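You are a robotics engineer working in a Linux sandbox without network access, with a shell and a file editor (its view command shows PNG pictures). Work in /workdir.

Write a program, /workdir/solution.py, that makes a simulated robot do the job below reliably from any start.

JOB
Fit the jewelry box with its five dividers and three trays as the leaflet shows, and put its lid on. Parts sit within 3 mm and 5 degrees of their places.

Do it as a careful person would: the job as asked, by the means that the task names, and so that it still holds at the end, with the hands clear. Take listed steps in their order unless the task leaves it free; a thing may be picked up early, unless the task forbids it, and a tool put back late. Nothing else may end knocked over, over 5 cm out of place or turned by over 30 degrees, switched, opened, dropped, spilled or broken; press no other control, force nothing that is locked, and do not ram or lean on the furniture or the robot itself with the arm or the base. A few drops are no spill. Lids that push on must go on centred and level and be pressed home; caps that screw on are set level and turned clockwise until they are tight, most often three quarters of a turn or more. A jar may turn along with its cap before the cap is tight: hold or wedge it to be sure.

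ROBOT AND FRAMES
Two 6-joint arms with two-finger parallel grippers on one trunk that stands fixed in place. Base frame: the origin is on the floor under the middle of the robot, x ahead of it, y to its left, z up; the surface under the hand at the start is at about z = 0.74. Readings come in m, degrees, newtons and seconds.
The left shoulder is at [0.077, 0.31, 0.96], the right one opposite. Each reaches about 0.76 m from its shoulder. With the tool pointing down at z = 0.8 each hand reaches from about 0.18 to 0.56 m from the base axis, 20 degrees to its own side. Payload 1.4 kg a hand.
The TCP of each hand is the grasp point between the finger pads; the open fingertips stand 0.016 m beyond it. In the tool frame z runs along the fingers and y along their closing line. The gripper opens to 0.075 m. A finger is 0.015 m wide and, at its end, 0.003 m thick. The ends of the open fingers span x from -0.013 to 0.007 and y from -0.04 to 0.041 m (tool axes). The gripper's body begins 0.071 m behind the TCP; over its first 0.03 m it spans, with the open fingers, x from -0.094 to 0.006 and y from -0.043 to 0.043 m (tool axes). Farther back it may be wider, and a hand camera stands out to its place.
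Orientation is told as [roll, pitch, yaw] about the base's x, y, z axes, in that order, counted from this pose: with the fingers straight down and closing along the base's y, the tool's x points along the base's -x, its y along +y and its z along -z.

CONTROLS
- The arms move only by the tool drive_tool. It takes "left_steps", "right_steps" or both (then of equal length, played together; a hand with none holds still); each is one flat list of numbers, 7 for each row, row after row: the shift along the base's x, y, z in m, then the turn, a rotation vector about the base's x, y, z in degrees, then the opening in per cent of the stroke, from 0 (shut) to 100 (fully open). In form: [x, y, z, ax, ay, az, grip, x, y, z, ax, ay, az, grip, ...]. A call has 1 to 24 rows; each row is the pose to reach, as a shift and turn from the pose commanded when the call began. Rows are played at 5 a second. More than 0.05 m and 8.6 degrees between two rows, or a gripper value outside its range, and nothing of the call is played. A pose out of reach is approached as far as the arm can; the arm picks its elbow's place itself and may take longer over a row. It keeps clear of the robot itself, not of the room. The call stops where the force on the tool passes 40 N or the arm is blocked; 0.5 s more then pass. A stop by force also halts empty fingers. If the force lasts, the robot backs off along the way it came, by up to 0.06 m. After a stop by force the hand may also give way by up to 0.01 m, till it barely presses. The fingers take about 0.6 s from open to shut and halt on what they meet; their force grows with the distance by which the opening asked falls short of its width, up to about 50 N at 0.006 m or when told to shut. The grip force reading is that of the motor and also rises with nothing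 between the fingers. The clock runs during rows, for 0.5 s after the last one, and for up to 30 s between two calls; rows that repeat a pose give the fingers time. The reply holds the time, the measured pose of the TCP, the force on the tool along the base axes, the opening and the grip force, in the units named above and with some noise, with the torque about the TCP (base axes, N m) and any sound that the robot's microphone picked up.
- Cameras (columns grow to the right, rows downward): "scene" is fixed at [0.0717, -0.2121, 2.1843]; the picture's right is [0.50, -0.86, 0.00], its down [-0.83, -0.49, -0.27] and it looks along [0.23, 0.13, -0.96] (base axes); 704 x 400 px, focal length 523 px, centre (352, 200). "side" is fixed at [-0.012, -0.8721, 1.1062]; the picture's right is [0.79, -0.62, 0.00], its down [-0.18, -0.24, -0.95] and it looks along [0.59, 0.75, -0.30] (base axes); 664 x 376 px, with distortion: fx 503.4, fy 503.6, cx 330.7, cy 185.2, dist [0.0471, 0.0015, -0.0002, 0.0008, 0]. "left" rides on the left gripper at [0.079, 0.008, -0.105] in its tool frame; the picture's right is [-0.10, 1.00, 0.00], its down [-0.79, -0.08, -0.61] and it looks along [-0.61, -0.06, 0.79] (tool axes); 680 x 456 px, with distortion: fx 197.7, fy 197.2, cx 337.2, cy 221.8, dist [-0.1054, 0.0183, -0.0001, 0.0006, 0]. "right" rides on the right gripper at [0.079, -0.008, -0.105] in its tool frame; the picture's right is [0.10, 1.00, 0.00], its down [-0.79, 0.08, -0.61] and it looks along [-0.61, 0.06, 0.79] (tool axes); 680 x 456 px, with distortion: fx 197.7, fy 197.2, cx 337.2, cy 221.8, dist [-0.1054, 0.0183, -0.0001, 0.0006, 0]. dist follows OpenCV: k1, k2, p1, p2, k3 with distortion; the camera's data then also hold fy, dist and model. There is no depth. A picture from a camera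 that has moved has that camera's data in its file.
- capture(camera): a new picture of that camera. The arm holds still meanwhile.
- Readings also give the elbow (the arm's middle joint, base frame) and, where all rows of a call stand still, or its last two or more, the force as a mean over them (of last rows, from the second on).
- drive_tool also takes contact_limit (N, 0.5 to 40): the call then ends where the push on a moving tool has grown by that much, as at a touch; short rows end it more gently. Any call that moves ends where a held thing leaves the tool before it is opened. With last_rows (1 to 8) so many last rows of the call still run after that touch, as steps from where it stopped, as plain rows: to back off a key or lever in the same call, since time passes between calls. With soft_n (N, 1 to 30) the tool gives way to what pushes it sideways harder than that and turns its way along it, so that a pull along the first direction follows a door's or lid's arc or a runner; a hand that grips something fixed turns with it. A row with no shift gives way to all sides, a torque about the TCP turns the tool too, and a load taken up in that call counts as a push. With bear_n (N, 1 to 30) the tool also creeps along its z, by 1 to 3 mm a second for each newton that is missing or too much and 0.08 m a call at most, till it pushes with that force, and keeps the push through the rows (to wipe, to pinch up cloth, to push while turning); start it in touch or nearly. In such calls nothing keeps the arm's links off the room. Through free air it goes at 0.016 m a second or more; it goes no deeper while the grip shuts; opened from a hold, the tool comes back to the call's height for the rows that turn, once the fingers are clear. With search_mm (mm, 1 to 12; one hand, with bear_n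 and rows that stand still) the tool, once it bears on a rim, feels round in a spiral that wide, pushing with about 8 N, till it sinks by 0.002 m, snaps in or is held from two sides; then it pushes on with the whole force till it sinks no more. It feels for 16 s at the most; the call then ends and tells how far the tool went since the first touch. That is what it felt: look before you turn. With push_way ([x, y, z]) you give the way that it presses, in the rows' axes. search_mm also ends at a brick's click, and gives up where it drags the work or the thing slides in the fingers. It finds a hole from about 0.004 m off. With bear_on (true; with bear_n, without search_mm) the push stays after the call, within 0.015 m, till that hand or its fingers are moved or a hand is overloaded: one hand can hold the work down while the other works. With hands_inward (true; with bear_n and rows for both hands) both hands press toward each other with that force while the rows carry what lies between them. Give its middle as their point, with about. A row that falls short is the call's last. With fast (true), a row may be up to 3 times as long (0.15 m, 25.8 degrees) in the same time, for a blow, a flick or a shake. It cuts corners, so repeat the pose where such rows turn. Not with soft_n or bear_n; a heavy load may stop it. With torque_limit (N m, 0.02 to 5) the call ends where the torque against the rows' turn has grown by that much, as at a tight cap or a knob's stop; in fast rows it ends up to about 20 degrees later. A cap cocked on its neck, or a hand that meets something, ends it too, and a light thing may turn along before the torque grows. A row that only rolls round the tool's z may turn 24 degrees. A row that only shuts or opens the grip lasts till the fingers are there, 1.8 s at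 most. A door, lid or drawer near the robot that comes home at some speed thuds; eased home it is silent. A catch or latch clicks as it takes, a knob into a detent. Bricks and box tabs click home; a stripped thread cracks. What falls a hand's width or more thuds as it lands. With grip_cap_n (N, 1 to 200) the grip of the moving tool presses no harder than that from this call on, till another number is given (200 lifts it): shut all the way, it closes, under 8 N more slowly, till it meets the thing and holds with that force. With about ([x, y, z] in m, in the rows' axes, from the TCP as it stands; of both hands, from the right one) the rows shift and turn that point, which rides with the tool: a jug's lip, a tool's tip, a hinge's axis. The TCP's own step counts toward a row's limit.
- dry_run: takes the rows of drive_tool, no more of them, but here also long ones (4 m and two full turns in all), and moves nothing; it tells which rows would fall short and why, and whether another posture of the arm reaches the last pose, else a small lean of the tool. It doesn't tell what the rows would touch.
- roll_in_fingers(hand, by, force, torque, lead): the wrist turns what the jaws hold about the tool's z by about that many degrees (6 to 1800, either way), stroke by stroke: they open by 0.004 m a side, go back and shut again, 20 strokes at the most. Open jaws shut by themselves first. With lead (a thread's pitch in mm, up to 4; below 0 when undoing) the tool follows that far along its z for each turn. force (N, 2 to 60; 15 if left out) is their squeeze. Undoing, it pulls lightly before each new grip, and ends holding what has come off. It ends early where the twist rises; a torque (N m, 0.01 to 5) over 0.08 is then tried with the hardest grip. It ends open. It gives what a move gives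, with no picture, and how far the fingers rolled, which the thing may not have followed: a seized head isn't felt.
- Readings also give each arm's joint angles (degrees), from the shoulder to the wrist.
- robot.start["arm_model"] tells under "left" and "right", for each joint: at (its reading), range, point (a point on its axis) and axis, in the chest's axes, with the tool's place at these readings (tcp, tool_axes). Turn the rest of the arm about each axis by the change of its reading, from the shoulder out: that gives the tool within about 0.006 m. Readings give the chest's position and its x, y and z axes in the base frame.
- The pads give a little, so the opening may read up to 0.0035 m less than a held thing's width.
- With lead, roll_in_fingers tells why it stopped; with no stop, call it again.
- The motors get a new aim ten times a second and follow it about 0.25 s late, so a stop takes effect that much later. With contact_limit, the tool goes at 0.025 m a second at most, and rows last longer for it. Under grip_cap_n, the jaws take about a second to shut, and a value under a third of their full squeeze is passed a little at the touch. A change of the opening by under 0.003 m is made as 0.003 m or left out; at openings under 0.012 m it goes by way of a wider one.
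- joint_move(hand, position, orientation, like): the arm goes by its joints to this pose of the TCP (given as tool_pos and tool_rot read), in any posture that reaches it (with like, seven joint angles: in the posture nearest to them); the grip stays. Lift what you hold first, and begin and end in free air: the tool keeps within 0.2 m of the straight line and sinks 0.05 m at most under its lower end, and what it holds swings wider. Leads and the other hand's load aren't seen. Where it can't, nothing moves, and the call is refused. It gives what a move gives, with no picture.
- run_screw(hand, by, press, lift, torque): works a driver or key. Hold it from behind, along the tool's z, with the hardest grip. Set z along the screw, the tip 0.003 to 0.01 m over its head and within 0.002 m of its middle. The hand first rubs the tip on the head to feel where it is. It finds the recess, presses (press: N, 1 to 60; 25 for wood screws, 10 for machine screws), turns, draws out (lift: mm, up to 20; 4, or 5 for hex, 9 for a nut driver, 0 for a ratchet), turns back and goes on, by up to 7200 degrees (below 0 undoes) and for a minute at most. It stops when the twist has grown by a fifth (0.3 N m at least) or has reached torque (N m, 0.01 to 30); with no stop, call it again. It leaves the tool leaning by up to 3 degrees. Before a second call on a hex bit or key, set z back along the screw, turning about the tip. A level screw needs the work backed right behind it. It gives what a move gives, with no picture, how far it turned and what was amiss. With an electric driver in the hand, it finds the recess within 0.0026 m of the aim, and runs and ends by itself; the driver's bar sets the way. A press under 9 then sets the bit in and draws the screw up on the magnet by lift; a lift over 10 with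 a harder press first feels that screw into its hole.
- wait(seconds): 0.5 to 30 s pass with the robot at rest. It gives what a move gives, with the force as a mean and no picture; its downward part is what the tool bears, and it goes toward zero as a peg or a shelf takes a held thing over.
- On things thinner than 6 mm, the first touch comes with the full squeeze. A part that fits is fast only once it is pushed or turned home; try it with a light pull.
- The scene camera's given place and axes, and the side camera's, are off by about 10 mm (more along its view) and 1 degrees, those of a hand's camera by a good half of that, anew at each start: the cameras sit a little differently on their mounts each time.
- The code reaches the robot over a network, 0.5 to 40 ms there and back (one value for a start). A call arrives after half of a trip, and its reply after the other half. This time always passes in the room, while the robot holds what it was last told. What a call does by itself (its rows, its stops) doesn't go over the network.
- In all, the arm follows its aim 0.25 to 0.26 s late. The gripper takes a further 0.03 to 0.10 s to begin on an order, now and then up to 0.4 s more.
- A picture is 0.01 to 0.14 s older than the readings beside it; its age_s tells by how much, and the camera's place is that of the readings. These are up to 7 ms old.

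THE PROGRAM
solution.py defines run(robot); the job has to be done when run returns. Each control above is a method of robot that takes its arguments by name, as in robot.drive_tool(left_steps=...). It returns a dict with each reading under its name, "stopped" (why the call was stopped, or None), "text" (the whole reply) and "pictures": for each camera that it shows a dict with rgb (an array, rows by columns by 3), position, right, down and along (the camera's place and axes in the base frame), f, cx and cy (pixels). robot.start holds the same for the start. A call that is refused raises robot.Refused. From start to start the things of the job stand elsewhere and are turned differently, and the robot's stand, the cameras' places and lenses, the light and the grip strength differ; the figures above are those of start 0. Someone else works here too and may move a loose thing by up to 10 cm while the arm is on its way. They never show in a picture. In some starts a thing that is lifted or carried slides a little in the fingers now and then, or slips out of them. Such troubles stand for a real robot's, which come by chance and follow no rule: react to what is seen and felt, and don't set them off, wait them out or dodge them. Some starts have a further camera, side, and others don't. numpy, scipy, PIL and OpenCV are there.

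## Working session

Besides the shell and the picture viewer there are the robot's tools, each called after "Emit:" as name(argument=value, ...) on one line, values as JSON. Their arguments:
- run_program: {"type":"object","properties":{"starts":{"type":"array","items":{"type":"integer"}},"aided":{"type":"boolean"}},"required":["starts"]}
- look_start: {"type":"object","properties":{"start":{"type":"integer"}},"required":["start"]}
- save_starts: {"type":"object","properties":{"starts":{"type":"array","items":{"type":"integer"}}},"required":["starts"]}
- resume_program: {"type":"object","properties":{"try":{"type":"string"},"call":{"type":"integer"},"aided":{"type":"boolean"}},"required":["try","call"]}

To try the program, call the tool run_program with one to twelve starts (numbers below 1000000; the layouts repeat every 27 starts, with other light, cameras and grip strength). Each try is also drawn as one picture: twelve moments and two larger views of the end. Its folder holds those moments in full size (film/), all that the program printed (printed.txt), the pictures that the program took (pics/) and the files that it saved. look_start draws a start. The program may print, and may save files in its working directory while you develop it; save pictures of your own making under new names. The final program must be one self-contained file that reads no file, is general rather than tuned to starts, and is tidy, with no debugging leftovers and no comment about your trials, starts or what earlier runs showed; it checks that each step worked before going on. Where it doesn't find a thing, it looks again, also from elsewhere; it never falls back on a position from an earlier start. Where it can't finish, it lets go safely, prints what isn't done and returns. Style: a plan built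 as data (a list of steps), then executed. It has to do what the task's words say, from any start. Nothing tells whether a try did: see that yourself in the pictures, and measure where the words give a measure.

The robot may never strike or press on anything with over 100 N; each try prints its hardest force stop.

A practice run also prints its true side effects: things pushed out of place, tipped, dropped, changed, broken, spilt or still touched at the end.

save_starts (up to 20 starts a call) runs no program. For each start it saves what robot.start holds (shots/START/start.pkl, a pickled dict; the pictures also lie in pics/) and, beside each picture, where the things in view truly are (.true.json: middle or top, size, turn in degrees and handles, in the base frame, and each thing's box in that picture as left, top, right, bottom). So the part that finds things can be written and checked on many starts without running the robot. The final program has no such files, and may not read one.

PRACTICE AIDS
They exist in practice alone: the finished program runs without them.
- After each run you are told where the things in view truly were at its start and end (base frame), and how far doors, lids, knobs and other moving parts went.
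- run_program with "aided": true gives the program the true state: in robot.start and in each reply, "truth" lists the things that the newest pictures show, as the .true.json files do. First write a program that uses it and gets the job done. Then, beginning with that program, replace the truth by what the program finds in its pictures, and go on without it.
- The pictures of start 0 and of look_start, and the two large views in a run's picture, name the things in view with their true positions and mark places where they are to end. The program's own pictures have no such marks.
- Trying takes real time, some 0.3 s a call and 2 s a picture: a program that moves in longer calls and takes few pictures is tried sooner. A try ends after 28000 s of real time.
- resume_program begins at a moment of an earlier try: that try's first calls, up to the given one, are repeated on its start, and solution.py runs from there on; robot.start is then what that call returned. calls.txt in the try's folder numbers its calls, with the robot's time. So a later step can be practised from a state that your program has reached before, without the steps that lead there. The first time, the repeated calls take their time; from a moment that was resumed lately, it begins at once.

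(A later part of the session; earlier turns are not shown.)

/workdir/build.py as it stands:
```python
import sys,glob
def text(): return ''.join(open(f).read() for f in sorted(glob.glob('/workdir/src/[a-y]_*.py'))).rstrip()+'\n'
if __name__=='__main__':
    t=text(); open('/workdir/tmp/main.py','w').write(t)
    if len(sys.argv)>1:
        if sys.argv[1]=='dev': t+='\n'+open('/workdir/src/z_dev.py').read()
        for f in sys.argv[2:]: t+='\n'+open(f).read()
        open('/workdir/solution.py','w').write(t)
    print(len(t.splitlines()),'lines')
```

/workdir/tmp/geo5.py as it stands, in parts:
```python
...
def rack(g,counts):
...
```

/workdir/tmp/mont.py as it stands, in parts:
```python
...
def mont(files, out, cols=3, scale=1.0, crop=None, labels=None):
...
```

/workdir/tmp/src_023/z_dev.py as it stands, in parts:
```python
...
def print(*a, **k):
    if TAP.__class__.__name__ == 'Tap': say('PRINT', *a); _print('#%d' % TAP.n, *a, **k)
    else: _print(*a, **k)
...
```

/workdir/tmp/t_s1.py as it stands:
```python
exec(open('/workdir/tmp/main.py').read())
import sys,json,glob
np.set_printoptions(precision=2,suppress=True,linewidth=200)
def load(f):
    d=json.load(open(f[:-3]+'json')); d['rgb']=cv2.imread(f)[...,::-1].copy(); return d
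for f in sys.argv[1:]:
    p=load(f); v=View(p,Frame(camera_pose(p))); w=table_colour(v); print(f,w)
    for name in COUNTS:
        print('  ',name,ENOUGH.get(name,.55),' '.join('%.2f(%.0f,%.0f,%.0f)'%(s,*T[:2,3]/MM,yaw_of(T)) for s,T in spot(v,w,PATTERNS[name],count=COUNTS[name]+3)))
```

View /workdir/runs/023_start106/film.png

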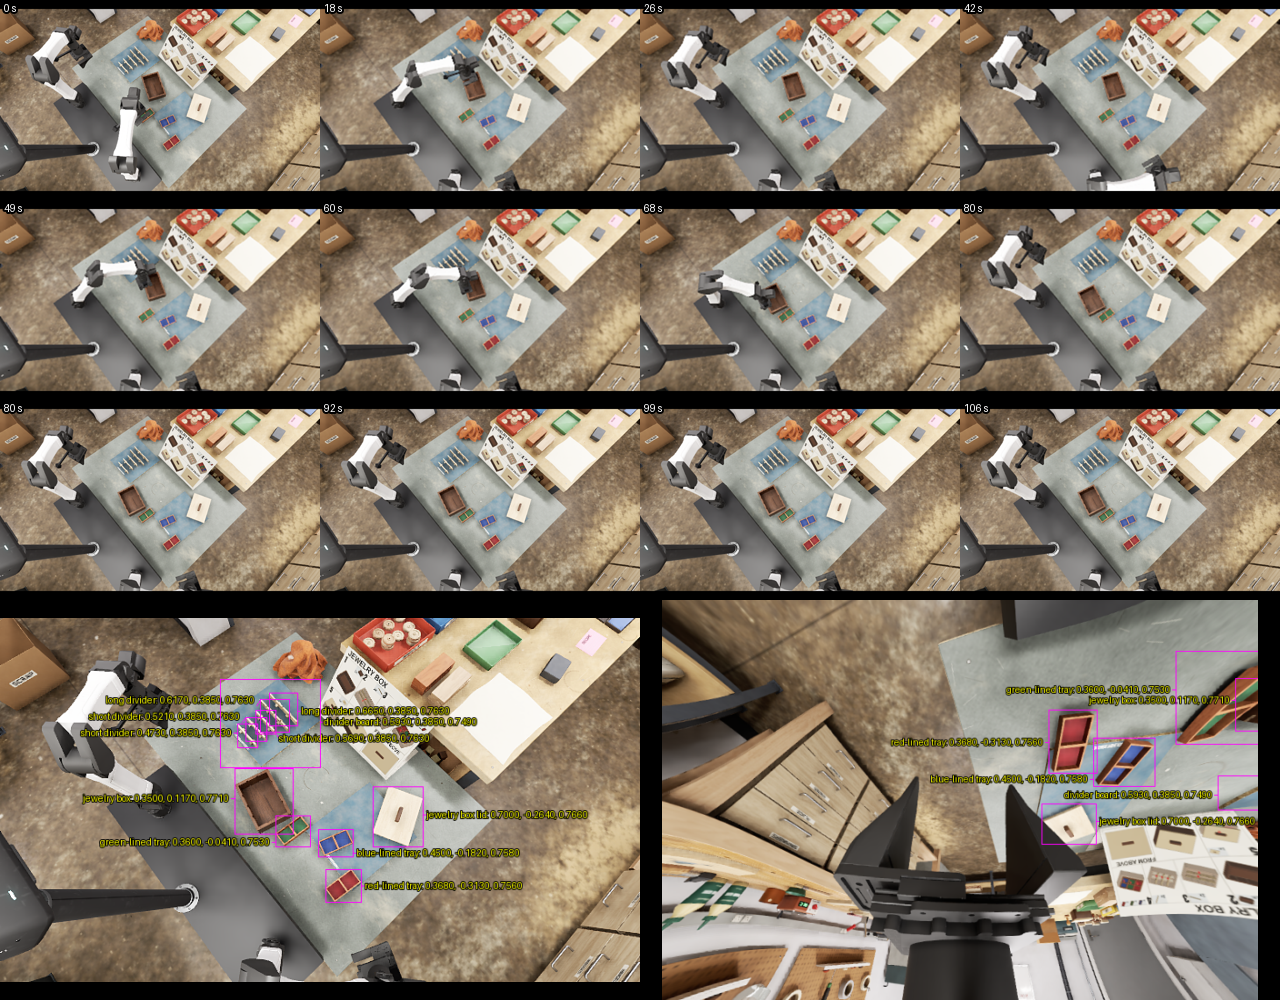

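View /workdir/runs/023_start101/film.png

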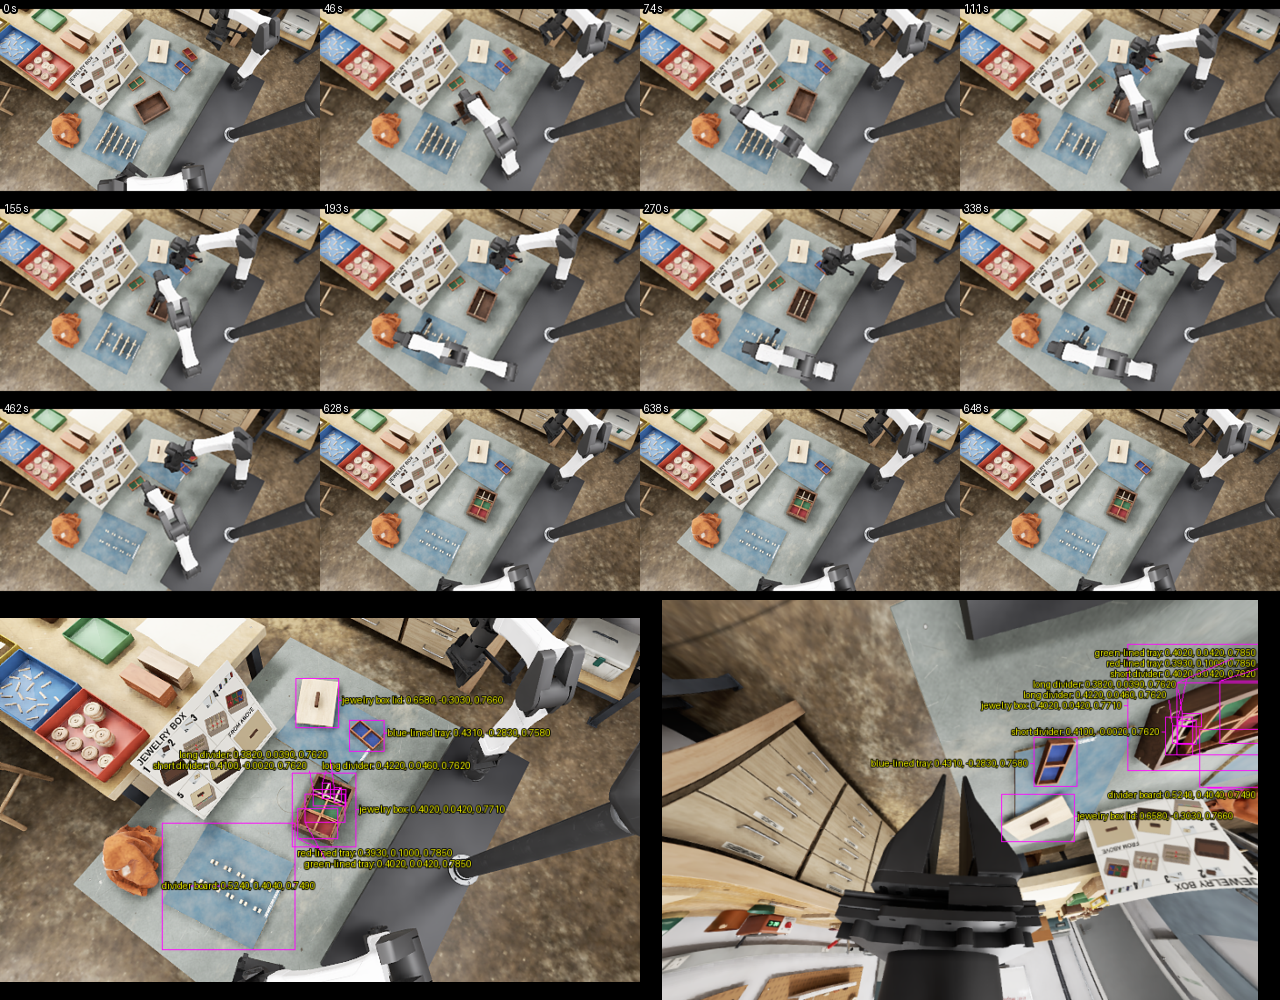

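View /workdir/runs/023_start110/film.png

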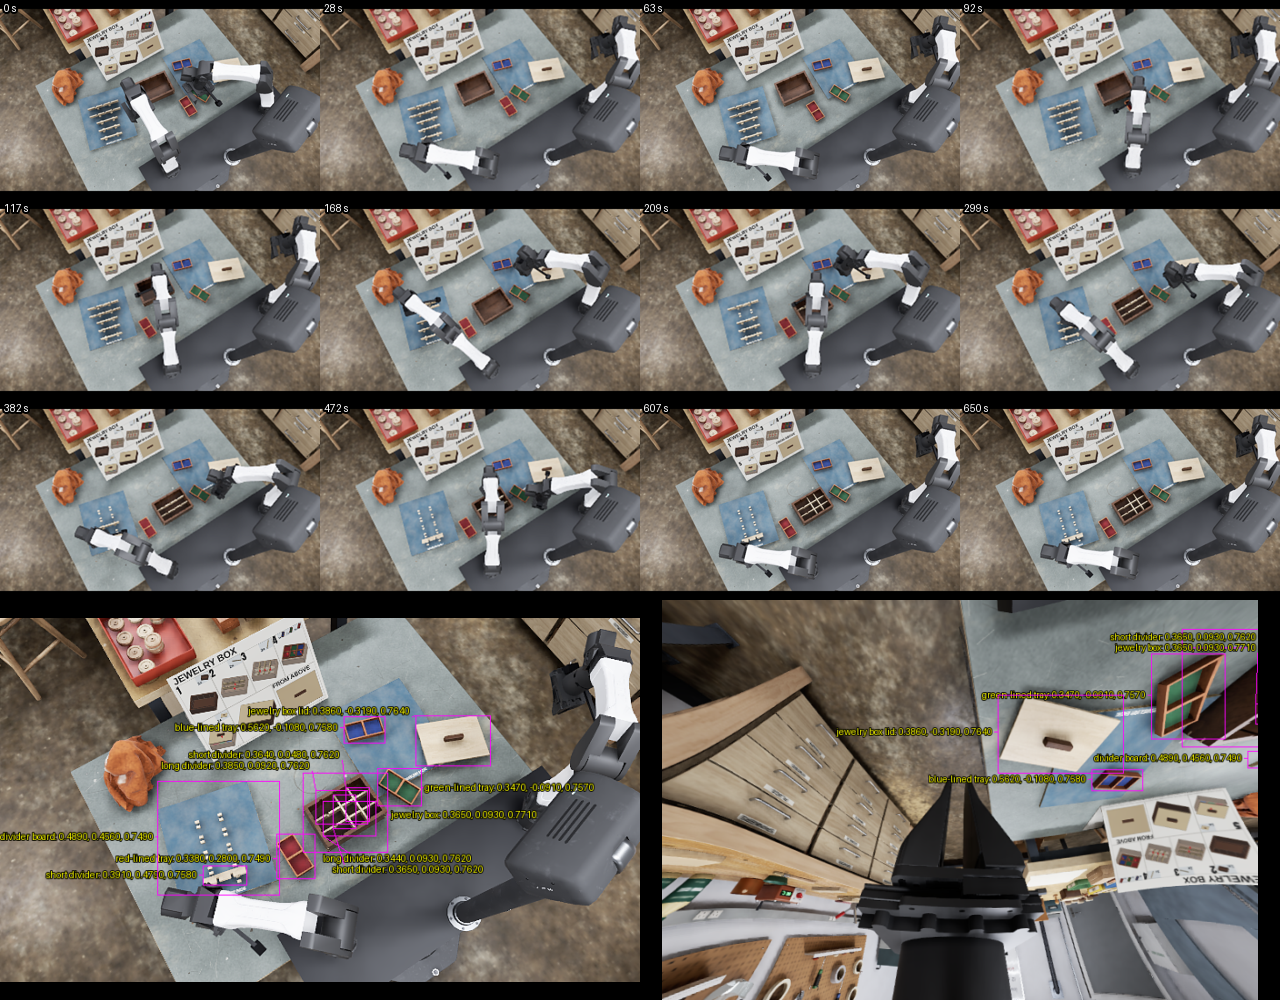

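Emit:
save_starts(starts=[200,201,202,203,204,205,206,207,208,209,210,211,212,213,214,215,216,217,218,219])

```text
shots/200: start.pkl, pics/000_scene.true.json, pics/000_right.true.json, pics/000_left.true.json, pics/000_side.true.json
shots/201: start.pkl, pics/000_scene.true.json, pics/000_right.true.json, pics/000_left.true.json, pics/000_side.true.json
shots/202: start.pkl, pics/000_scene.true.json, pics/000_right.true.json, pics/000_left.true.json, pics/000_side.true.json
shots/203: start.pkl, pics/000_scene.true.json, pics/000_right.true.json, pics/000_left.true.json, pics/000_side.true.json
shots/204: start.pkl, pics/000_scene.true.json, pics/000_right.true.json, pics/000_left.true.json, pics/000_side.true.json
shots/205: start.pkl, pics/000_scene.true.json, pics/000_right.true.json, pics/000_left.true.json, pics/000_side.true.json
shots/206: start.pkl, pics/000_scene.true.json, pics/000_right.true.json, pics/000_left.true.json, pics/000_side.true.json
shots/207: start.pkl, pics/000_scene.true.json, pics/000_right.true.json, pics/000_left.true.json, pics/000_side.true.json
shots/208: start.pkl, pics/000_scene.true.json, pics/000_right.true.json, pics/000_left.true.json, pics/000_side.true.json
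shots/209: start.pkl, pics/000_scene.true.json, pics/000_right.true.json, pics/000_left.true.json, pics/000_side.true.json
shots/210: start.pkl, pics/000_scene.true.json, pics/000_right.true.json, pics/000_left.true.json, pics/000_side.true.json
shots/211: start.pkl, pics/000_scene.true.json, pics/000_right.true.json, pics/000_left.true.json, pics/000_side.true.json
shots/212: start.pkl, pics/000_scene.true.json, pics/000_right.true.json, pics/000_left.true.json, pics/000_side.true.json
shots/213: start.pkl, pics/000_scene.true.json, pics/000_right.true.json, pics/000_left.true.json, pics/000_side.true.json
shots/214: start.pkl, pics/000_scene.true.json, pics/000_right.true.json, pics/000_left.true.json, pics/000_side.true.json
shots/215: start.pkl, pics/000_scene.true.json, pics/000_right.true.json, pics/000_left.true.json, pics/000_side.true.json
shots/216: start.pkl, pics/000_scene.true.json, pics/000_right.true.json, pics/000_left.true.json, pics/000_side.true.json
shots/217: start.pkl, pics/000_scene.true.json, pics/000_right.true.json, pics/000_left.true.json, pics/000_side.true.json
shots/218: start.pkl, pics/000_scene.true.json, pics/000_right.true.json, pics/000_left.true.json, pics/000_side.true.json
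shots/219: start.pkl, pics/000_scene.true.json, pics/000_right.true.json, pics/000_left.true.json, pics/000_side.true.json
```

```bash
cd /workdir; python tmp/t_s1.py $(ls runs/023_start106/pics/*scene.png | sed -n '2p') $(ls runs/023_start101/pics/*scene.png | sed -n '2p;$p'); cat tmp/t_spot.py; cat tmp/mont.py
```

```text
runs/023_start106/pics/002_scene.png [-0.72 -0.06  0.08]
   box 0.55 0.90(538,108,67) 0.54(758,-570,-0) 0.51(385,-600,89) 0.49(552,-600,89)
   board 0.2 0.70(580,397,90) 0.32(538,-210,87) 0.00(488,-730,92) 0.00(812,-730,8) -0.07(858,738,25)
   long 0.5 0.58(758,195,93) 0.58(752,-27,88) 0.58(852,-30,89) 0.47(508,415,91) 0.46(460,387,90)
   short 0.62 0.70(460,395,90) 0.70(508,395,90) 0.68(803,-110,1) 0.67(803,305,27) 0.64(555,393,89) 0.64(852,-60,85)
   red 0.55 0.87(355,-300,84) 0.40(298,-295,84) 0.39(412,-308,83) 0.21(375,-347,165)
   green 0.55 0.79(348,-30,86) 0.37(290,-25,84) 0.36(405,-35,86) 0.22(375,13,4)
   blue 0.55 0.64(438,-170,72) 0.30(382,-150,70) 0.30(495,-188,73) 0.20(400,-578,16)
   lid 0.48 0.90(685,-252,27) 0.41(790,138,88) 0.33(605,145,87) 0.30(462,55,70)
runs/023_start101/pics/002_scene.png [-1.17 -0.07  0.07]
   box 0.55 0.91(445,98,65) 0.55(272,-560,0) 0.52(800,508,128) 0.50(755,-555,1)
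   board 0.2 0.72(520,405,99) 0.49(550,-230,89) 0.00(712,-682,4) 0.00(400,-730,40) 0.00(172,713,152)
   long 0.5 0.69(592,415,99) 0.66(542,413,99) 0.58(405,363,99) 0.58(450,385,99) 0.57(495,407,99)
   short 0.62 0.85(400,390,99) 0.84(448,397,99) 0.83(495,405,99) 0.65(718,-55,95) 0.64(588,445,99) 0.64(540,438,99)
   red 0.55 0.77(452,-407,70) 0.36(398,-388,69) 0.36(508,-428,70) 0.23(468,-460,162)
   green 0.55 0.80(645,8,162) 0.38(625,-47,161) 0.37(660,62,164) 0.22(610,50,73)
   blue 0.55 0.70(435,-282,79) 0.35(380,-270,76) 0.33(493,-295,77) 0.23(458,-332,166)
   lid 0.48 0.93(662,-300,117) 0.39(760,128,57) 0.37(540,135,72) 0.31(400,-378,53)
runs/023_start101/pics/722_scene.png [-1.13 -0.07  0.07]
   box 0.55 0.80(405,40,100) 0.54(242,-590,89) 0.52(800,508,128) 0.50(755,-555,1)
   board 0.2 0.78(522,405,99) 0.50(550,-230,88) 0.00(710,-695,10) 0.00(378,-730,44) 0.00(192,730,142)
   long 0.5 0.61(720,-20,87) 0.59(795,-140,157) 0.56(798,288,-0) 0.55(720,198,95) 0.53(855,-78,89)
   short 0.62 0.75(215,508,40) 0.65(718,-55,95) 0.64(768,-130,152) 0.59(720,233,81) 0.57(770,288,6) 0.56(852,-105,84)
   red 0.55 0.96(400,93,100) 0.47(458,103,99) 0.47(340,83,100) 0.29(375,42,13)
   green 0.55 0.90(408,32,101) 0.45(350,23,100) 0.44(465,45,102) 0.31(373,73,4)
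   blue 0.55 0.70(435,-282,79) 0.34(380,-270,76) 0.32(493,-295,77) 0.22(398,-320,169)
   lid 0.48 0.94(662,-300,117) 0.38(793,105,90) 0.32(398,-62,3) 0.30(832,710,69)
import sys,pickle,time; sys.path.insert(0,'tmp')
from main import *
from reach import things
from mont import mont
np.set_printoptions(precision=2,suppress=True,linewidth=170)
NAMES={'box':'jewelry box','lid':'jewelry box lid','red':'red-lined tray','green':'green-lined tray','blue':'blue-lined tray','long':'long divider','short':'short divider','board':'board'}
N={'long':2,'short':3,'board':2}; stats={}; t0=time.time()
for i in map(int,sys.argv[1:]) if len(sys.argv)>1 else range(27):
    s=pickle.load(open(f'shots/{i}/start.pkl','rb')); p=s['pictures']['scene']; v=View(p,Frame(camera_pose(p))); w=table_colour(v); T=things(i); out=f'{i:2d} '
    for k,pat in PATTERNS.items():
        F=spot(v,w,pat,count=N.get(k,1)+1); out+=k[:3]+' '
        for sc,X in F:
            c=[x for x in T if x['name'].endswith(NAMES[k])]
            good=any(np.hypot(*(X[:2,3]-x['centre'][:2]))<(0.045 if k!='board' else .07) and abs((yaw_of(X)-x.get('yaw',0)+45)%90-45)<8 for x in c)
            out+=('%2.0f' if good else '(%.0f)')%(sc*100)+' '
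            if good and sc>0.3:
                for look,wt,area,hole in pat[1]:
                    if wt>0 and (hole is None or k in('lid','board')):
                        P=np.random.uniform(-.4,.4,(60,2))*area[2:]+area[:2]; stats.setdefault((k,look),[]).append(np.median(sample(v.features,v.pixels(apply(inv(v.camera.T)@X,np.c_[P*MM,0*P[:,0]]))[None])[0]-w,0))
    print(out)
print(time.time()-t0)
for k,a in stats.items(): print(k,np.percentile(a,[3,50,97],axis=0).T.round(2).tolist())
import sys, cv2, numpy as np
def mont(files, out, cols=3, scale=1.0, crop=None, labels=None):
    ims=[]
    for i,f in enumerate(files):
        im=cv2.imread(f) if isinstance(f,str) else f
        if crop: im=im[crop[1]:crop[3],crop[0]:crop[2]]
        im=cv2.resize(im,None,fx=scale,fy=scale,interpolation=cv2.INTER_CUBIC if scale>1 else cv2.INTER_AREA)
        lab = labels[i] if labels else (f if isinstance(f,str) else str(i))
        cv2.putText(im,lab[-34:],(3,14),cv2.FONT_HERSHEY_SIMPLEX,0.45,(0,255,255),1)
        ims.append(im)
    h=max(i.shape[0] for i in ims); w=max(i.shape[1] for i in ims)
    rows=(len(ims)+cols-1)//cols
    M=np.zeros((rows*h,cols*w,3),np.uint8)
    for i,im in enumerate(ims):
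        M[(i//cols)*h:(i//cols)*h+im.shape[0],(i%cols)*w:(i%cols)*w+im.shape[1]]=im
    cv2.imwrite(out,M)
```

```bash
cd /workdir; python build.py dev
```

```text
1833 lines
```

Emit:
run_program(starts=[101,110], aided=true)

```text
start 101: the program ran to its end; ended at 626 s after 670 calls; force stops 0; side effects: none; picture: runs/025_start101/film.png
truly, at the start (base frame, m): jewelry box middle [0.447, 0.097, 0.771], turned -116.0 degrees; long divider middle [0.546, 0.407, 0.763], turned -82.0 degrees; long divider middle [0.593, 0.414, 0.763], turned -82.0 degrees; short divider middle [0.403, 0.386, 0.763], turned -82.0 degrees; short divider middle [0.451, 0.393, 0.763], turned -82.0 degrees; short divider middle [0.498, 0.4, 0.763], turned -82.0 degrees; red-lined tray middle [0.446, -0.41, 0.754], turned -112.0 degrees; green-lined tray middle [0.643, 0.004, 0.749], turned 162.0 degrees; blue-lined tray middle [0.431, -0.283, 0.758], turned 78.0 degrees; jewelry box lid middle [0.658, -0.303, 0.766], turned -64.0 degrees; divider board middle [0.522, 0.404, 0.749], turned -82.0 degrees; tray board middle [0.545, -0.232, 0.744], turned -91.0 degrees
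truly, at the end (base frame, m): jewelry box middle [0.401, 0.041, 0.771], turned -81.0 degrees; long divider middle [0.421, 0.045, 0.762], turned 99.0 degrees; long divider middle [0.381, 0.038, 0.762], turned -81.0 degrees; short divider middle [0.409, -0.003, 0.762], turned -171.0 degrees; short divider middle [0.401, 0.042, 0.762], turned -171.0 degrees; short divider middle [0.393, 0.086, 0.762], turned -171.0 degrees; red-lined tray middle [0.392, 0.099, 0.785], turned -81.0 degrees; green-lined tray middle [0.402, 0.041, 0.785], turned 99.0 degrees; blue-lined tray middle [0.431, -0.283, 0.758], turned 78.0 degrees; jewelry box lid middle [0.658, -0.303, 0.766], turned -64.0 degrees; divider board middle [0.523, 0.404, 0.749], turned -82.0 degrees
#663 put the blue tray on the right: no grasp reaches the blue
#666 put the blue tray on the right: no grasp reaches the blue
#667 put the blue tray on the right: no grasp reaches the blue
#668 put the blue tray on the right: no grasp reaches the blue
#669 put the blue tray on the right: no grasp reaches the blue
#670 put the blue tray on the right: no grasp reaches the blue
#670 not done: put the blue tray on the right; put the lid on
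#670 end t=602 real=653

start 110: the program ran to its end; ended at 781 s after 824 calls; force stops 0; side effects: none; picture: runs/025_start110/film.png
truly, at the start (base frame, m): jewelry box middle [0.514, 0.123, 0.771], turned -97.0 degrees; long divider middle [0.542, 0.443, 0.763], turned -104.0 degrees; long divider middle [0.588, 0.431, 0.763], turned -104.0 degrees; short divider middle [0.402, 0.477, 0.763], turned -104.0 degrees; short divider middle [0.448, 0.465, 0.763], turned -104.0 degrees; short divider middle [0.495, 0.454, 0.763], turned -104.0 degrees; red-lined tray middle [0.319, 0.011, 0.754], turned 88.0 degrees; green-lined tray middle [0.347, -0.091, 0.757], turned -65.0 degrees; blue-lined tray middle [0.562, -0.108, 0.758], turned 162.0 degrees; jewelry box lid middle [0.386, -0.319, 0.764], turned -111.0 degrees; divider board middle [0.518, 0.448, 0.749], turned -104.0 degrees; tray board middle [0.507, -0.162, 0.744], turned -93.0 degrees
truly, at the end (base frame, m): jewelry box middle [0.367, 0.094, 0.771], turned -90.0 degrees; long divider middle [0.387, 0.094, 0.762], turned 90.0 degrees; long divider middle [0.346, 0.094, 0.762], turned 90.0 degrees; short divider middle [0.367, 0.048, 0.762], turned 180.0 degrees; short divider middle [0.367, 0.093, 0.762], turned 179.0 degrees; short divider middle [0.367, 0.139, 0.762], turned 180.0 degrees; red-lined tray middle [0.367, 0.153, 0.785], turned -90.0 degrees; green-lined tray middle [0.366, 0.093, 0.785], turned -90.0 degrees; blue-lined tray middle [0.366, 0.034, 0.785], turned -90.0 degrees; jewelry box lid middle [0.367, 0.094, 0.814], turned -91.0 degrees; divider board middle [0.519, 0.448, 0.749], turned -104.0 degrees
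#824 done
#824 end t=781 real=791
```

Emit:
save_starts(starts=[220,221,222,223,224,225,226,227,228,229,230,231,232,233,234,235,236,237,238,239])

```text
shots/220: start.pkl, pics/000_scene.true.json, pics/000_right.true.json, pics/000_left.true.json, pics/000_side.true.json
shots/221: start.pkl, pics/000_scene.true.json, pics/000_right.true.json, pics/000_left.true.json, pics/000_side.true.json
shots/222: start.pkl, pics/000_scene.true.json, pics/000_right.true.json, pics/000_left.true.json, pics/000_side.true.json
shots/223: start.pkl, pics/000_scene.true.json, pics/000_right.true.json, pics/000_left.true.json, pics/000_side.true.json
shots/224: start.pkl, pics/000_scene.true.json, pics/000_right.true.json, pics/000_left.true.json, pics/000_side.true.json
shots/225: start.pkl, pics/000_scene.true.json, pics/000_right.true.json, pics/000_left.true.json, pics/000_side.true.json
shots/226: start.pkl, pics/000_scene.true.json, pics/000_right.true.json, pics/000_left.true.json, pics/000_side.true.json
shots/227: start.pkl, pics/000_scene.true.json, pics/000_right.true.json, pics/000_left.true.json, pics/000_side.true.json
shots/228: start.pkl, pics/000_scene.true.json, pics/000_right.true.json, pics/000_left.true.json, pics/000_side.true.json
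shots/229: start.pkl, pics/000_scene.true.json, pics/000_right.true.json, pics/000_left.true.json, pics/000_side.true.json
shots/230: start.pkl, pics/000_scene.true.json, pics/000_right.true.json, pics/000_left.true.json, pics/000_side.true.json
shots/231: start.pkl, pics/000_scene.true.json, pics/000_right.true.json, pics/000_left.true.json, pics/000_side.true.json
shots/232: start.pkl, pics/000_scene.true.json, pics/000_right.true.json, pics/000_left.true.json, pics/000_side.true.json
shots/233: start.pkl, pics/000_scene.true.json, pics/000_right.true.json, pics/000_left.true.json, pics/000_side.true.json
shots/234: start.pkl, pics/000_scene.true.json, pics/000_right.true.json, pics/000_left.true.json, pics/000_side.true.json
shots/235: start.pkl, pics/000_scene.true.json, pics/000_right.true.json, pics/000_left.true.json, pics/000_side.true.json
shots/236: start.pkl, pics/000_scene.true.json, pics/000_right.true.json, pics/000_left.true.json, pics/000_side.true.json
shots/237: start.pkl, pics/000_scene.true.json, pics/000_right.true.json, pics/000_left.true.json, pics/000_side.true.json
shots/238: start.pkl, pics/000_scene.true.json, pics/000_right.true.json, pics/000_left.true.json, pics/000_side.true.json
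shots/239: start.pkl, pics/000_scene.true.json, pics/000_right.true.json, pics/000_left.true.json, pics/000_side.true.json
```

Emit:
save_starts(starts=[240,241,242,243,244,245,246,247,248,249,250,251,252,253,254,255,256,257,258,259])

```text
shots/240: start.pkl, pics/000_scene.true.json, pics/000_right.true.json, pics/000_left.true.json, pics/000_side.true.json
shots/241: start.pkl, pics/000_scene.true.json, pics/000_right.true.json, pics/000_left.true.json, pics/000_side.true.json
shots/242: start.pkl, pics/000_scene.true.json, pics/000_right.true.json, pics/000_left.true.json, pics/000_side.true.json
shots/243: start.pkl, pics/000_scene.true.json, pics/000_right.true.json, pics/000_left.true.json, pics/000_side.true.json
shots/244: start.pkl, pics/000_scene.true.json, pics/000_right.true.json, pics/000_left.true.json, pics/000_side.true.json
shots/245: start.pkl, pics/000_scene.true.json, pics/000_right.true.json, pics/000_left.true.json, pics/000_side.true.json
shots/246: start.pkl, pics/000_scene.true.json, pics/000_right.true.json, pics/000_left.true.json, pics/000_side.true.json
shots/247: start.pkl, pics/000_scene.true.json, pics/000_right.true.json, pics/000_left.true.json, pics/000_side.true.json
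shots/248: start.pkl, pics/000_scene.true.json, pics/000_right.true.json, pics/000_left.true.json, pics/000_side.true.json
shots/249: start.pkl, pics/000_scene.true.json, pics/000_right.true.json, pics/000_left.true.json, pics/000_side.true.json
shots/250: start.pkl, pics/000_scene.true.json, pics/000_right.true.json, pics/000_left.true.json, pics/000_side.true.json
shots/251: start.pkl, pics/000_scene.true.json, pics/000_right.true.json, pics/000_left.true.json, pics/000_side.true.json
shots/252: start.pkl, pics/000_scene.true.json, pics/000_right.true.json, pics/000_left.true.json, pics/000_side.true.json
shots/253: start.pkl, pics/000_scene.true.json, pics/000_right.true.json, pics/000_left.true.json, pics/000_side.true.json
shots/254: start.pkl, pics/000_scene.true.json, pics/000_right.true.json, pics/000_left.true.json, pics/000_side.true.json
shots/255: start.pkl, pics/000_scene.true.json, pics/000_right.true.json, pics/000_left.true.json, pics/000_side.true.json
shots/256: start.pkl, pics/000_scene.true.json, pics/000_right.true.json, pics/000_left.true.json, pics/000_side.true.json
shots/257: start.pkl, pics/000_scene.true.json, pics/000_right.true.json, pics/000_left.true.json, pics/000_side.true.json
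shots/258: start.pkl, pics/000_scene.true.json, pics/000_right.true.json, pics/000_left.true.json, pics/000_side.true.json
shots/259: start.pkl, pics/000_scene.true.json, pics/000_right.true.json, pics/000_left.true.json, pics/000_side.true.json
```

Emit:
save_starts(starts=[260,261,262,263,264,265,266,267,268,269,270,271,272,273,274,275,276,277,278,279])

```text
shots/260: start.pkl, pics/000_scene.true.json, pics/000_right.true.json, pics/000_left.true.json, pics/000_side.true.json
shots/261: start.pkl, pics/000_scene.true.json, pics/000_right.true.json, pics/000_left.true.json, pics/000_side.true.json
shots/262: start.pkl, pics/000_scene.true.json, pics/000_right.true.json, pics/000_left.true.json, pics/000_side.true.json
shots/263: start.pkl, pics/000_scene.true.json, pics/000_right.true.json, pics/000_left.true.json, pics/000_side.true.json
shots/264: start.pkl, pics/000_scene.true.json, pics/000_right.true.json, pics/000_left.true.json, pics/000_side.true.json
shots/265: start.pkl, pics/000_scene.true.json, pics/000_right.true.json, pics/000_left.true.json, pics/000_side.true.json
shots/266: start.pkl, pics/000_scene.true.json, pics/000_right.true.json, pics/000_left.true.json, pics/000_side.true.json
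shots/267: start.pkl, pics/000_scene.true.json, pics/000_right.true.json, pics/000_left.true.json, pics/000_side.true.json
shots/268: start.pkl, pics/000_scene.true.json, pics/000_right.true.json, pics/000_left.true.json, pics/000_side.true.json
shots/269: start.pkl, pics/000_scene.true.json, pics/000_right.true.json, pics/000_left.true.json, pics/000_side.true.json
shots/270: start.pkl, pics/000_scene.true.json, pics/000_right.true.json, pics/000_left.true.json, pics/000_side.true.json
shots/271: start.pkl, pics/000_scene.true.json, pics/000_right.true.json, pics/000_left.true.json, pics/000_side.true.json
shots/272: start.pkl, pics/000_scene.true.json, pics/000_right.true.json, pics/000_left.true.json, pics/000_side.true.json
shots/273: start.pkl, pics/000_scene.true.json, pics/000_right.true.json, pics/000_left.true.json, pics/000_side.true.json
shots/274: start.pkl, pics/000_scene.true.json, pics/000_right.true.json, pics/000_left.true.json, pics/000_side.true.json
shots/275: start.pkl, pics/000_scene.true.json, pics/000_right.true.json, pics/000_left.true.json, pics/000_side.true.json
shots/276: start.pkl, pics/000_scene.true.json, pics/000_right.true.json, pics/000_left.true.json, pics/000_side.true.json
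shots/277: start.pkl, pics/000_scene.true.json, pics/000_right.true.json, pics/000_left.true.json, pics/000_side.true.json
shots/278: start.pkl, pics/000_scene.true.json, pics/000_right.true.json, pics/000_left.true.json, pics/000_side.true.json
shots/279: start.pkl, pics/000_scene.true.json, pics/000_right.true.json, pics/000_left.true.json, pics/000_side.true.json
```

```bash
cd /workdir; grep -n "survey\|blue" runs/025_start101/say.txt | cut -c1-260 | tail -30; grep -n "survey\|!!\|PRINT\|set_aside\|slide" runs/025_start110/say.txt | cut -c1-260
```

```text
115:#509 look R:red 0.94/507/s12 R:blue 1.00/128/s2
116:#511 look R:red 0.92/513/s0 R:blue 1.00/119/s0
117:#514 look R:red 0.92/474/s1 R:blue 1.00/97/s1
118:#525 look R:red 0.94/402/s8 R:blue 1.00/75/s1
152:#660 ==== put_in ('blue', 59.4, 0, 0, (-1.5, 0.3)) t=588 real=596
153:#660 set_aside blue
154:#660 approach blue right pitch 0 roll 0 w 4.0 cost 3.4 [ 432.7 -294.   742.2] 78
155:#663 look R:blue 1.00/280/s4
156:#663 PRINT put the blue tray on the right: no grasp reaches the blue
157:#666 survey box(400,41,-81) board(524,407,99) board(547,-238,88) blue(434,-294,78) lid(663,-310,116)
158:#666 ==== put_in ('blue', 59.4, 0, 0, (-1.5, 0.3)) t=602 real=613
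159:#666 set_aside blue
160:#666 PRINT put the blue tray on the right: no grasp reaches the blue
161:#667 survey box(401,39,-81) board(525,407,98) board(547,-238,88) blue(433,-295,78) lid(663,-310,116)
162:#667 ==== put_in ('blue', 59.4, 0, 0, (-1.5, 0.3)) t=602 real=622
163:#667 set_aside blue
164:#667 PRINT put the blue tray on the right: no grasp reaches the blue
165:#668 survey box(402,38,-81) board(525,407,98) board(547,-238,88) blue(433,-295,78) lid(663,-310,116)
166:#668 ==== put_in ('blue', 59.4, 0, 0, (-1.5, 0.3)) t=602 real=633
167:#668 set_aside blue
168:#668 PRINT put the blue tray on the right: no grasp reaches the blue
169:#669 survey box(402,38,-81) board(525,407,98) board(547,-238,88) blue(433,-295,78) lid(663,-310,116)
170:#669 ==== put_in ('blue', 59.4, 0, 0, (-1.5, 0.3)) t=602 real=642
171:#669 set_aside blue
172:#669 PRINT put the blue tray on the right: no grasp reaches the blue
173:#670 survey box(402,38,-81) board(525,407,98) board(547,-238,88) blue(433,-295,78) lid(663,-310,116)
174:#670 ==== put_in ('blue', 59.4, 0, 0, (-1.5, 0.3)) t=602 real=652
175:#670 set_aside blue
176:#670 PRINT put the blue tray on the right: no grasp reaches the blue
177:#670 PRINT not done: put the blue tray on the right; put the lid on
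1:#3 survey box(505,103,-97) board(515,425,76) board(497,-182,87) long(585,410,76) long(537,418,76) short(400,455,75) short(445,443,76) short(492,433,76) red(315,-7,87) green(340,-110,113) blue(555,-130,162) lid(380,-337,68)
5:#13 set_aside red
16:#57 slide [514.5 123. ] -97 -> [360.  95.] -90
195:#824 PRINT done
196:#824 PRINT end t=781 real=791
```

```bash
cd /workdir; ls runs/023_start110/pics/*.png | sed 's/.*\///' | tr '\n' ' '
```

```text
000_left.png 000_right.png 000_scene.png 000_side.png 004_scene.png 008_left.png 010_left.png 017_right.png 024_left.png 027_left.png 032_scene.png 036_left.png 039_left.png 052_left.png 058_left.png 061_left.png 080_left.png 083_left.png 087_left.png 099_left.png 107_left.png 112_left.png 115_left.png 127_left.png 133_left.png 137_right.png 142_left.png 143_right.png 152_left.png 153_right.png 161_left.png 162_right.png 171_left.png 172_right.png 191_left.png 192_right.png 197_left.png 198_right.png 203_left.png 206_left.png 218_left.png 223_left.png 226_right.png 231_left.png 232_right.png 241_left.png 242_right.png 249_left.png 250_right.png 258_left.png 259_right.png 279_left.png 280_right.png 285_left.png 286_right.png 291_left.png 294_left.png 305_left.png 315_scene.png 318_left.png 322_left.png 325_left.png 336_left.png 341_left.png 346_right.png 349_left.png 350_right.png 359_left.png 360_right.png 366_left.png 367_right.png 377_left.png 378_right.png 407_left.png 408_right.png 413_left.png 414_right.png 417_left.png 419_left.png 423_left.png 434_left.png 439_left.png 441_right.png 444_left.png 445_right.png 456_left.png 457_right.png 463_left.png 464_right.png 472_left.png 473_right.png 501_left.png 502_right.png 507_left.png 508_right.png 511_left.png 516_scene.png 519_left.png 521_left.png 524_left.png 535_left.png 538_scene.png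 541_left.png 544_left.png 551_left.png 554_scene.png 557_left.png 560_left.png 568_left.png 571_scene.png 574_left.png 577_left.png 584_left.png 587_scene.png 590_left.png 593_left.png 600_left.png 
```

```bash
cd /workdir; python - <<'EOF'
import sys; sys.path.insert(0,'tmp')
from mont import mont
import cv2
d='runs/023_start110/pics/'
ims=[cv2.imread(d+f+'.png') for f in ['305_left','318_left','322_left','511_left','519_left','521_left','524_left','535_left','600_left']]
mont([i[0:300,130:550] for i in ims],'tmp/a.png',3,1.0,labels=['305','318','322','511','519','521','524','535','600'])
mont([d+f+'_scene.png' for f in ['032','315','516','587']],'tmp/b.png',4,2.5,crop=(170,190,310,350))
EOF
sed -n '262,290p' runs/023_start110/calls.txt | tr '\n' ';'
```

```text
262 305.1 s capture;263 306.1 s drive_tool;264 306.8 s drive_tool;265 307.5 s drive_tool;266 308.2 s drive_tool;267 308.9 s drive_tool;268 309.6 s drive_tool;269 310.3 s drive_tool;270 311.0 s drive_tool;271 311.7 s drive_tool;272 312.7 s wait;273 312.7 s capture;274 314.5 s drive_tool;275 315.8 s drive_tool;276 317.2 s drive_tool;277 318.5 s drive_tool;278 320.0 s drive_tool;279 321.1 s drive_tool;280 324.0 s drive_tool;281 327.9 s drive_tool;282 327.9 s capture;283 338.4 s drive_tool;284 339.4 s wait;285 339.4 s capture;286 359.1 s drive_tool;287 360.1 s wait;288 360.2 s capture;289 361.8 s drive_tool;290 362.8 s wait;
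```

View /workdir/tmp/a.png

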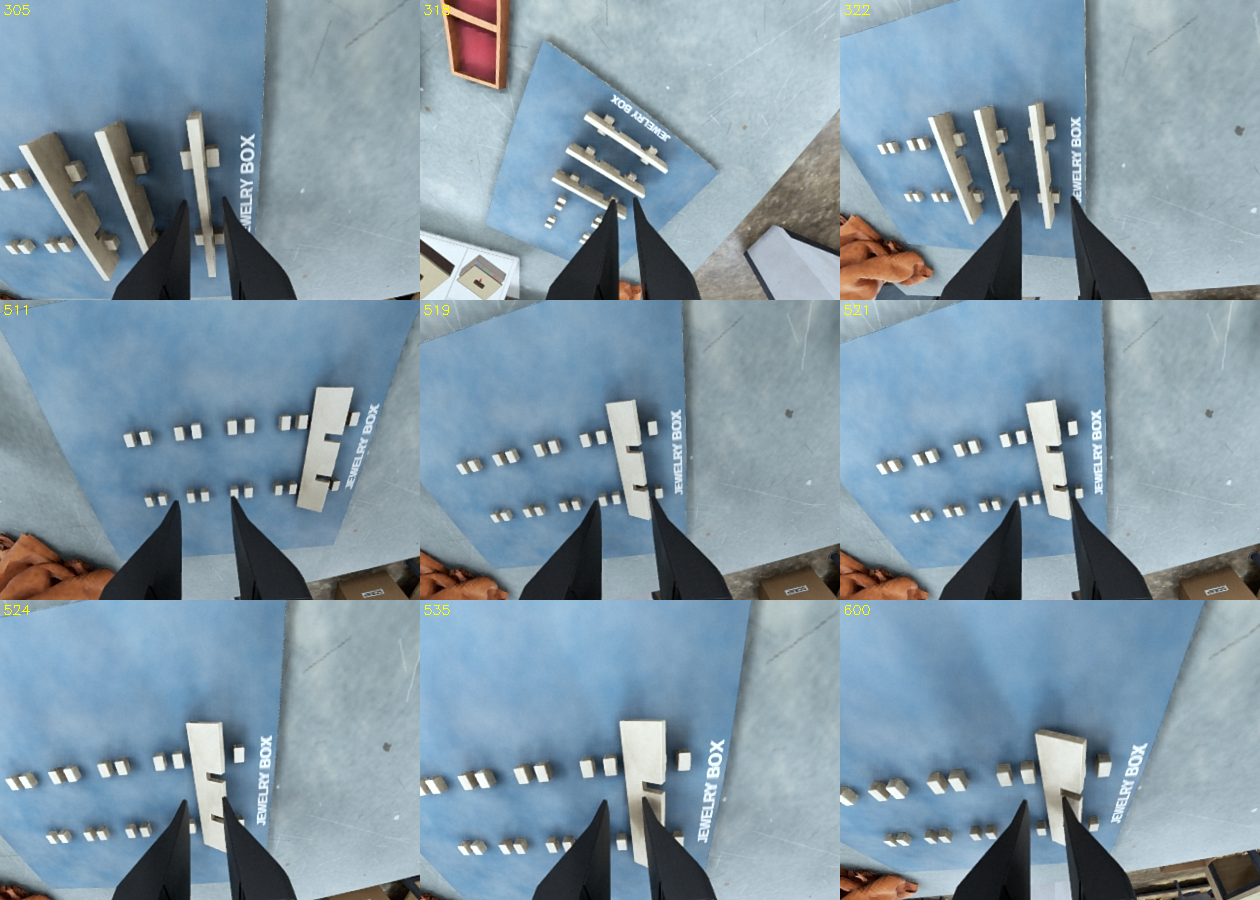

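View /workdir/tmp/b.png

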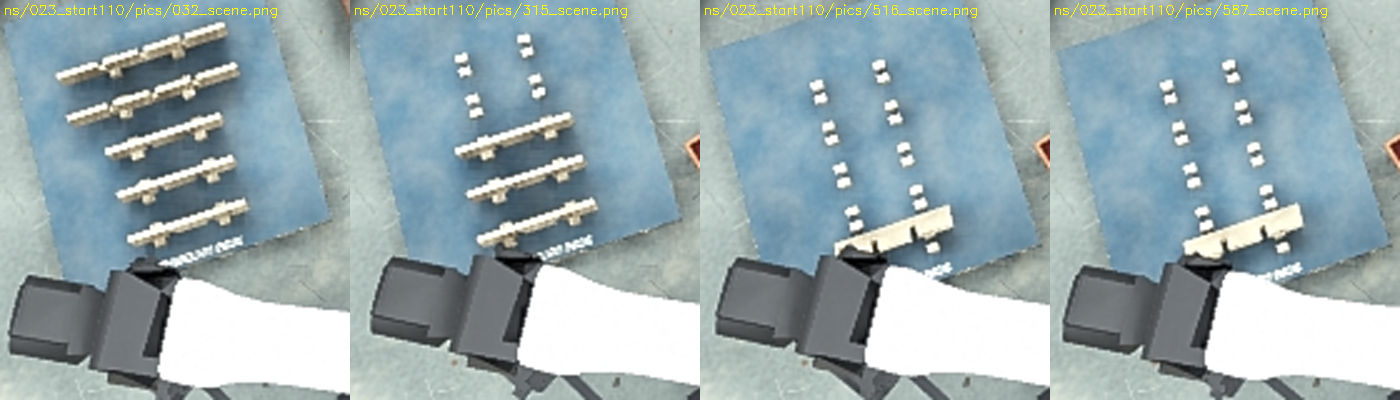

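```bash
cd /workdir; python - <<'EOF'
import sys; sys.path.insert(0,'tmp')
from mont import mont
import cv2
d='runs/023_start110/pics/'
L=['325_left','336_left','341_left','417_left','419_left','423_left','434_left','439_left','444_left']
ims=[cv2.imread(d+f+'.png') for f in L]
mont([i[0:330,60:620] for i in ims],'tmp/a.png',3,.8,labels=L)
EOF
```

```text
(no output)
```

View /workdir/tmp/a.png

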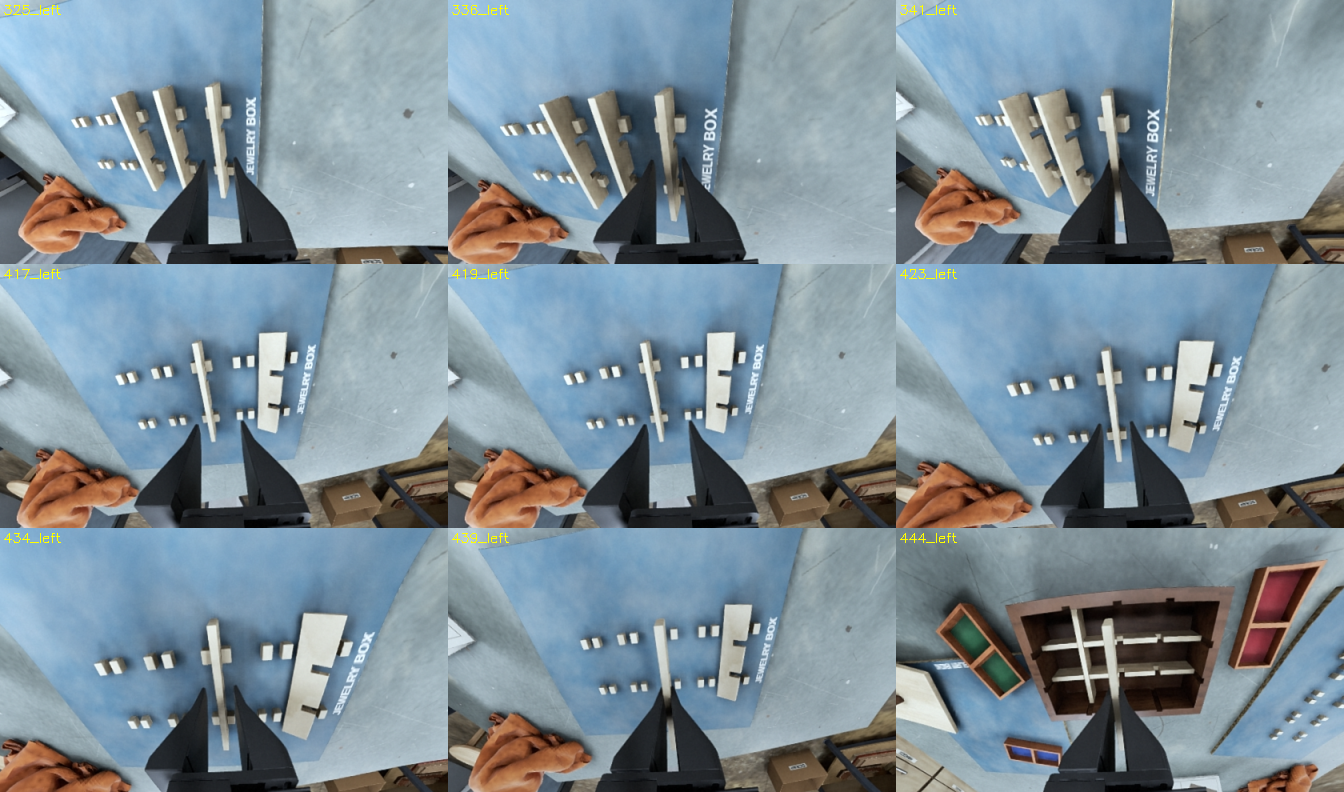

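```bash
cd /workdir; python - <<'EOF'
import json
for n in ['291','294','305','318','322','325','336','341','349','417','419','423','434','439','444']:
    d=json.load(open(f'runs/023_start110/pics/{n}_left.json')); print(n,[round(x*1000) for x in d['position']],[round(x,2) for x in d['along']])
EOF
sed -n '290,315p' runs/023_start110/calls.txt | tr '\n' ';'; python - <<'EOF'
import sys; sys.path.insert(0,'/workdir/tmp')
from mont import mont
import cv2
d='/workdir/runs/023_start110/pics/'
L=['341_left','346_right','349_left','350_right']
mont([d+f+'.png' for f in L],'/workdir/tmp/a.png',2,1,labels=L)
EOF
```

```text
291 [376, 397, 949] [0.2, 0.58, -0.79]
294 [376, 396, 916] [0.2, 0.58, -0.79]
305 [378, 396, 881] [0.19, 0.58, -0.79]
318 [331, 445, 1026] [0.56, 0.22, -0.8]
322 [343, 408, 945] [0.33, 0.54, -0.78]
325 [349, 404, 910] [0.34, 0.55, -0.76]
336 [359, 401, 876] [0.34, 0.56, -0.76]
341 [341, 404, 946] [0.3, 0.57, -0.76]
349 [284, 52, 960] [0.61, -0.06, -0.79]
417 [422, 386, 950] [0.2, 0.6, -0.78]
419 [423, 386, 950] [0.2, 0.6, -0.78]
423 [438, 381, 915] [0.18, 0.59, -0.79]
434 [441, 380, 881] [0.18, 0.58, -0.79]
439 [443, 379, 954] [0.18, 0.58, -0.79]
444 [295, 94, 961] [0.59, -0.04, -0.81]
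290 362.8 s wait;291 362.8 s capture;292 363.8 s drive_tool;293 364.5 s drive_tool;294 365.2 s drive_tool;295 365.9 s drive_tool;296 366.6 s drive_tool;297 367.3 s drive_tool;298 368.0 s drive_tool;299 368.7 s drive_tool;300 369.4 s drive_tool;301 370.5 s wait;302 370.5 s capture;303 372.5 s drive_tool;304 373.8 s drive_tool;305 375.2 s drive_tool;306 376.2 s wait;307 376.2 s capture;308 381.8 s drive_tool;309 383.3 s drive_tool;310 384.3 s wait;311 384.3 s capture;312 390.2 s drive_tool;313 391.2 s wait;314 391.2 s capture;315 391.3 s capture;
```

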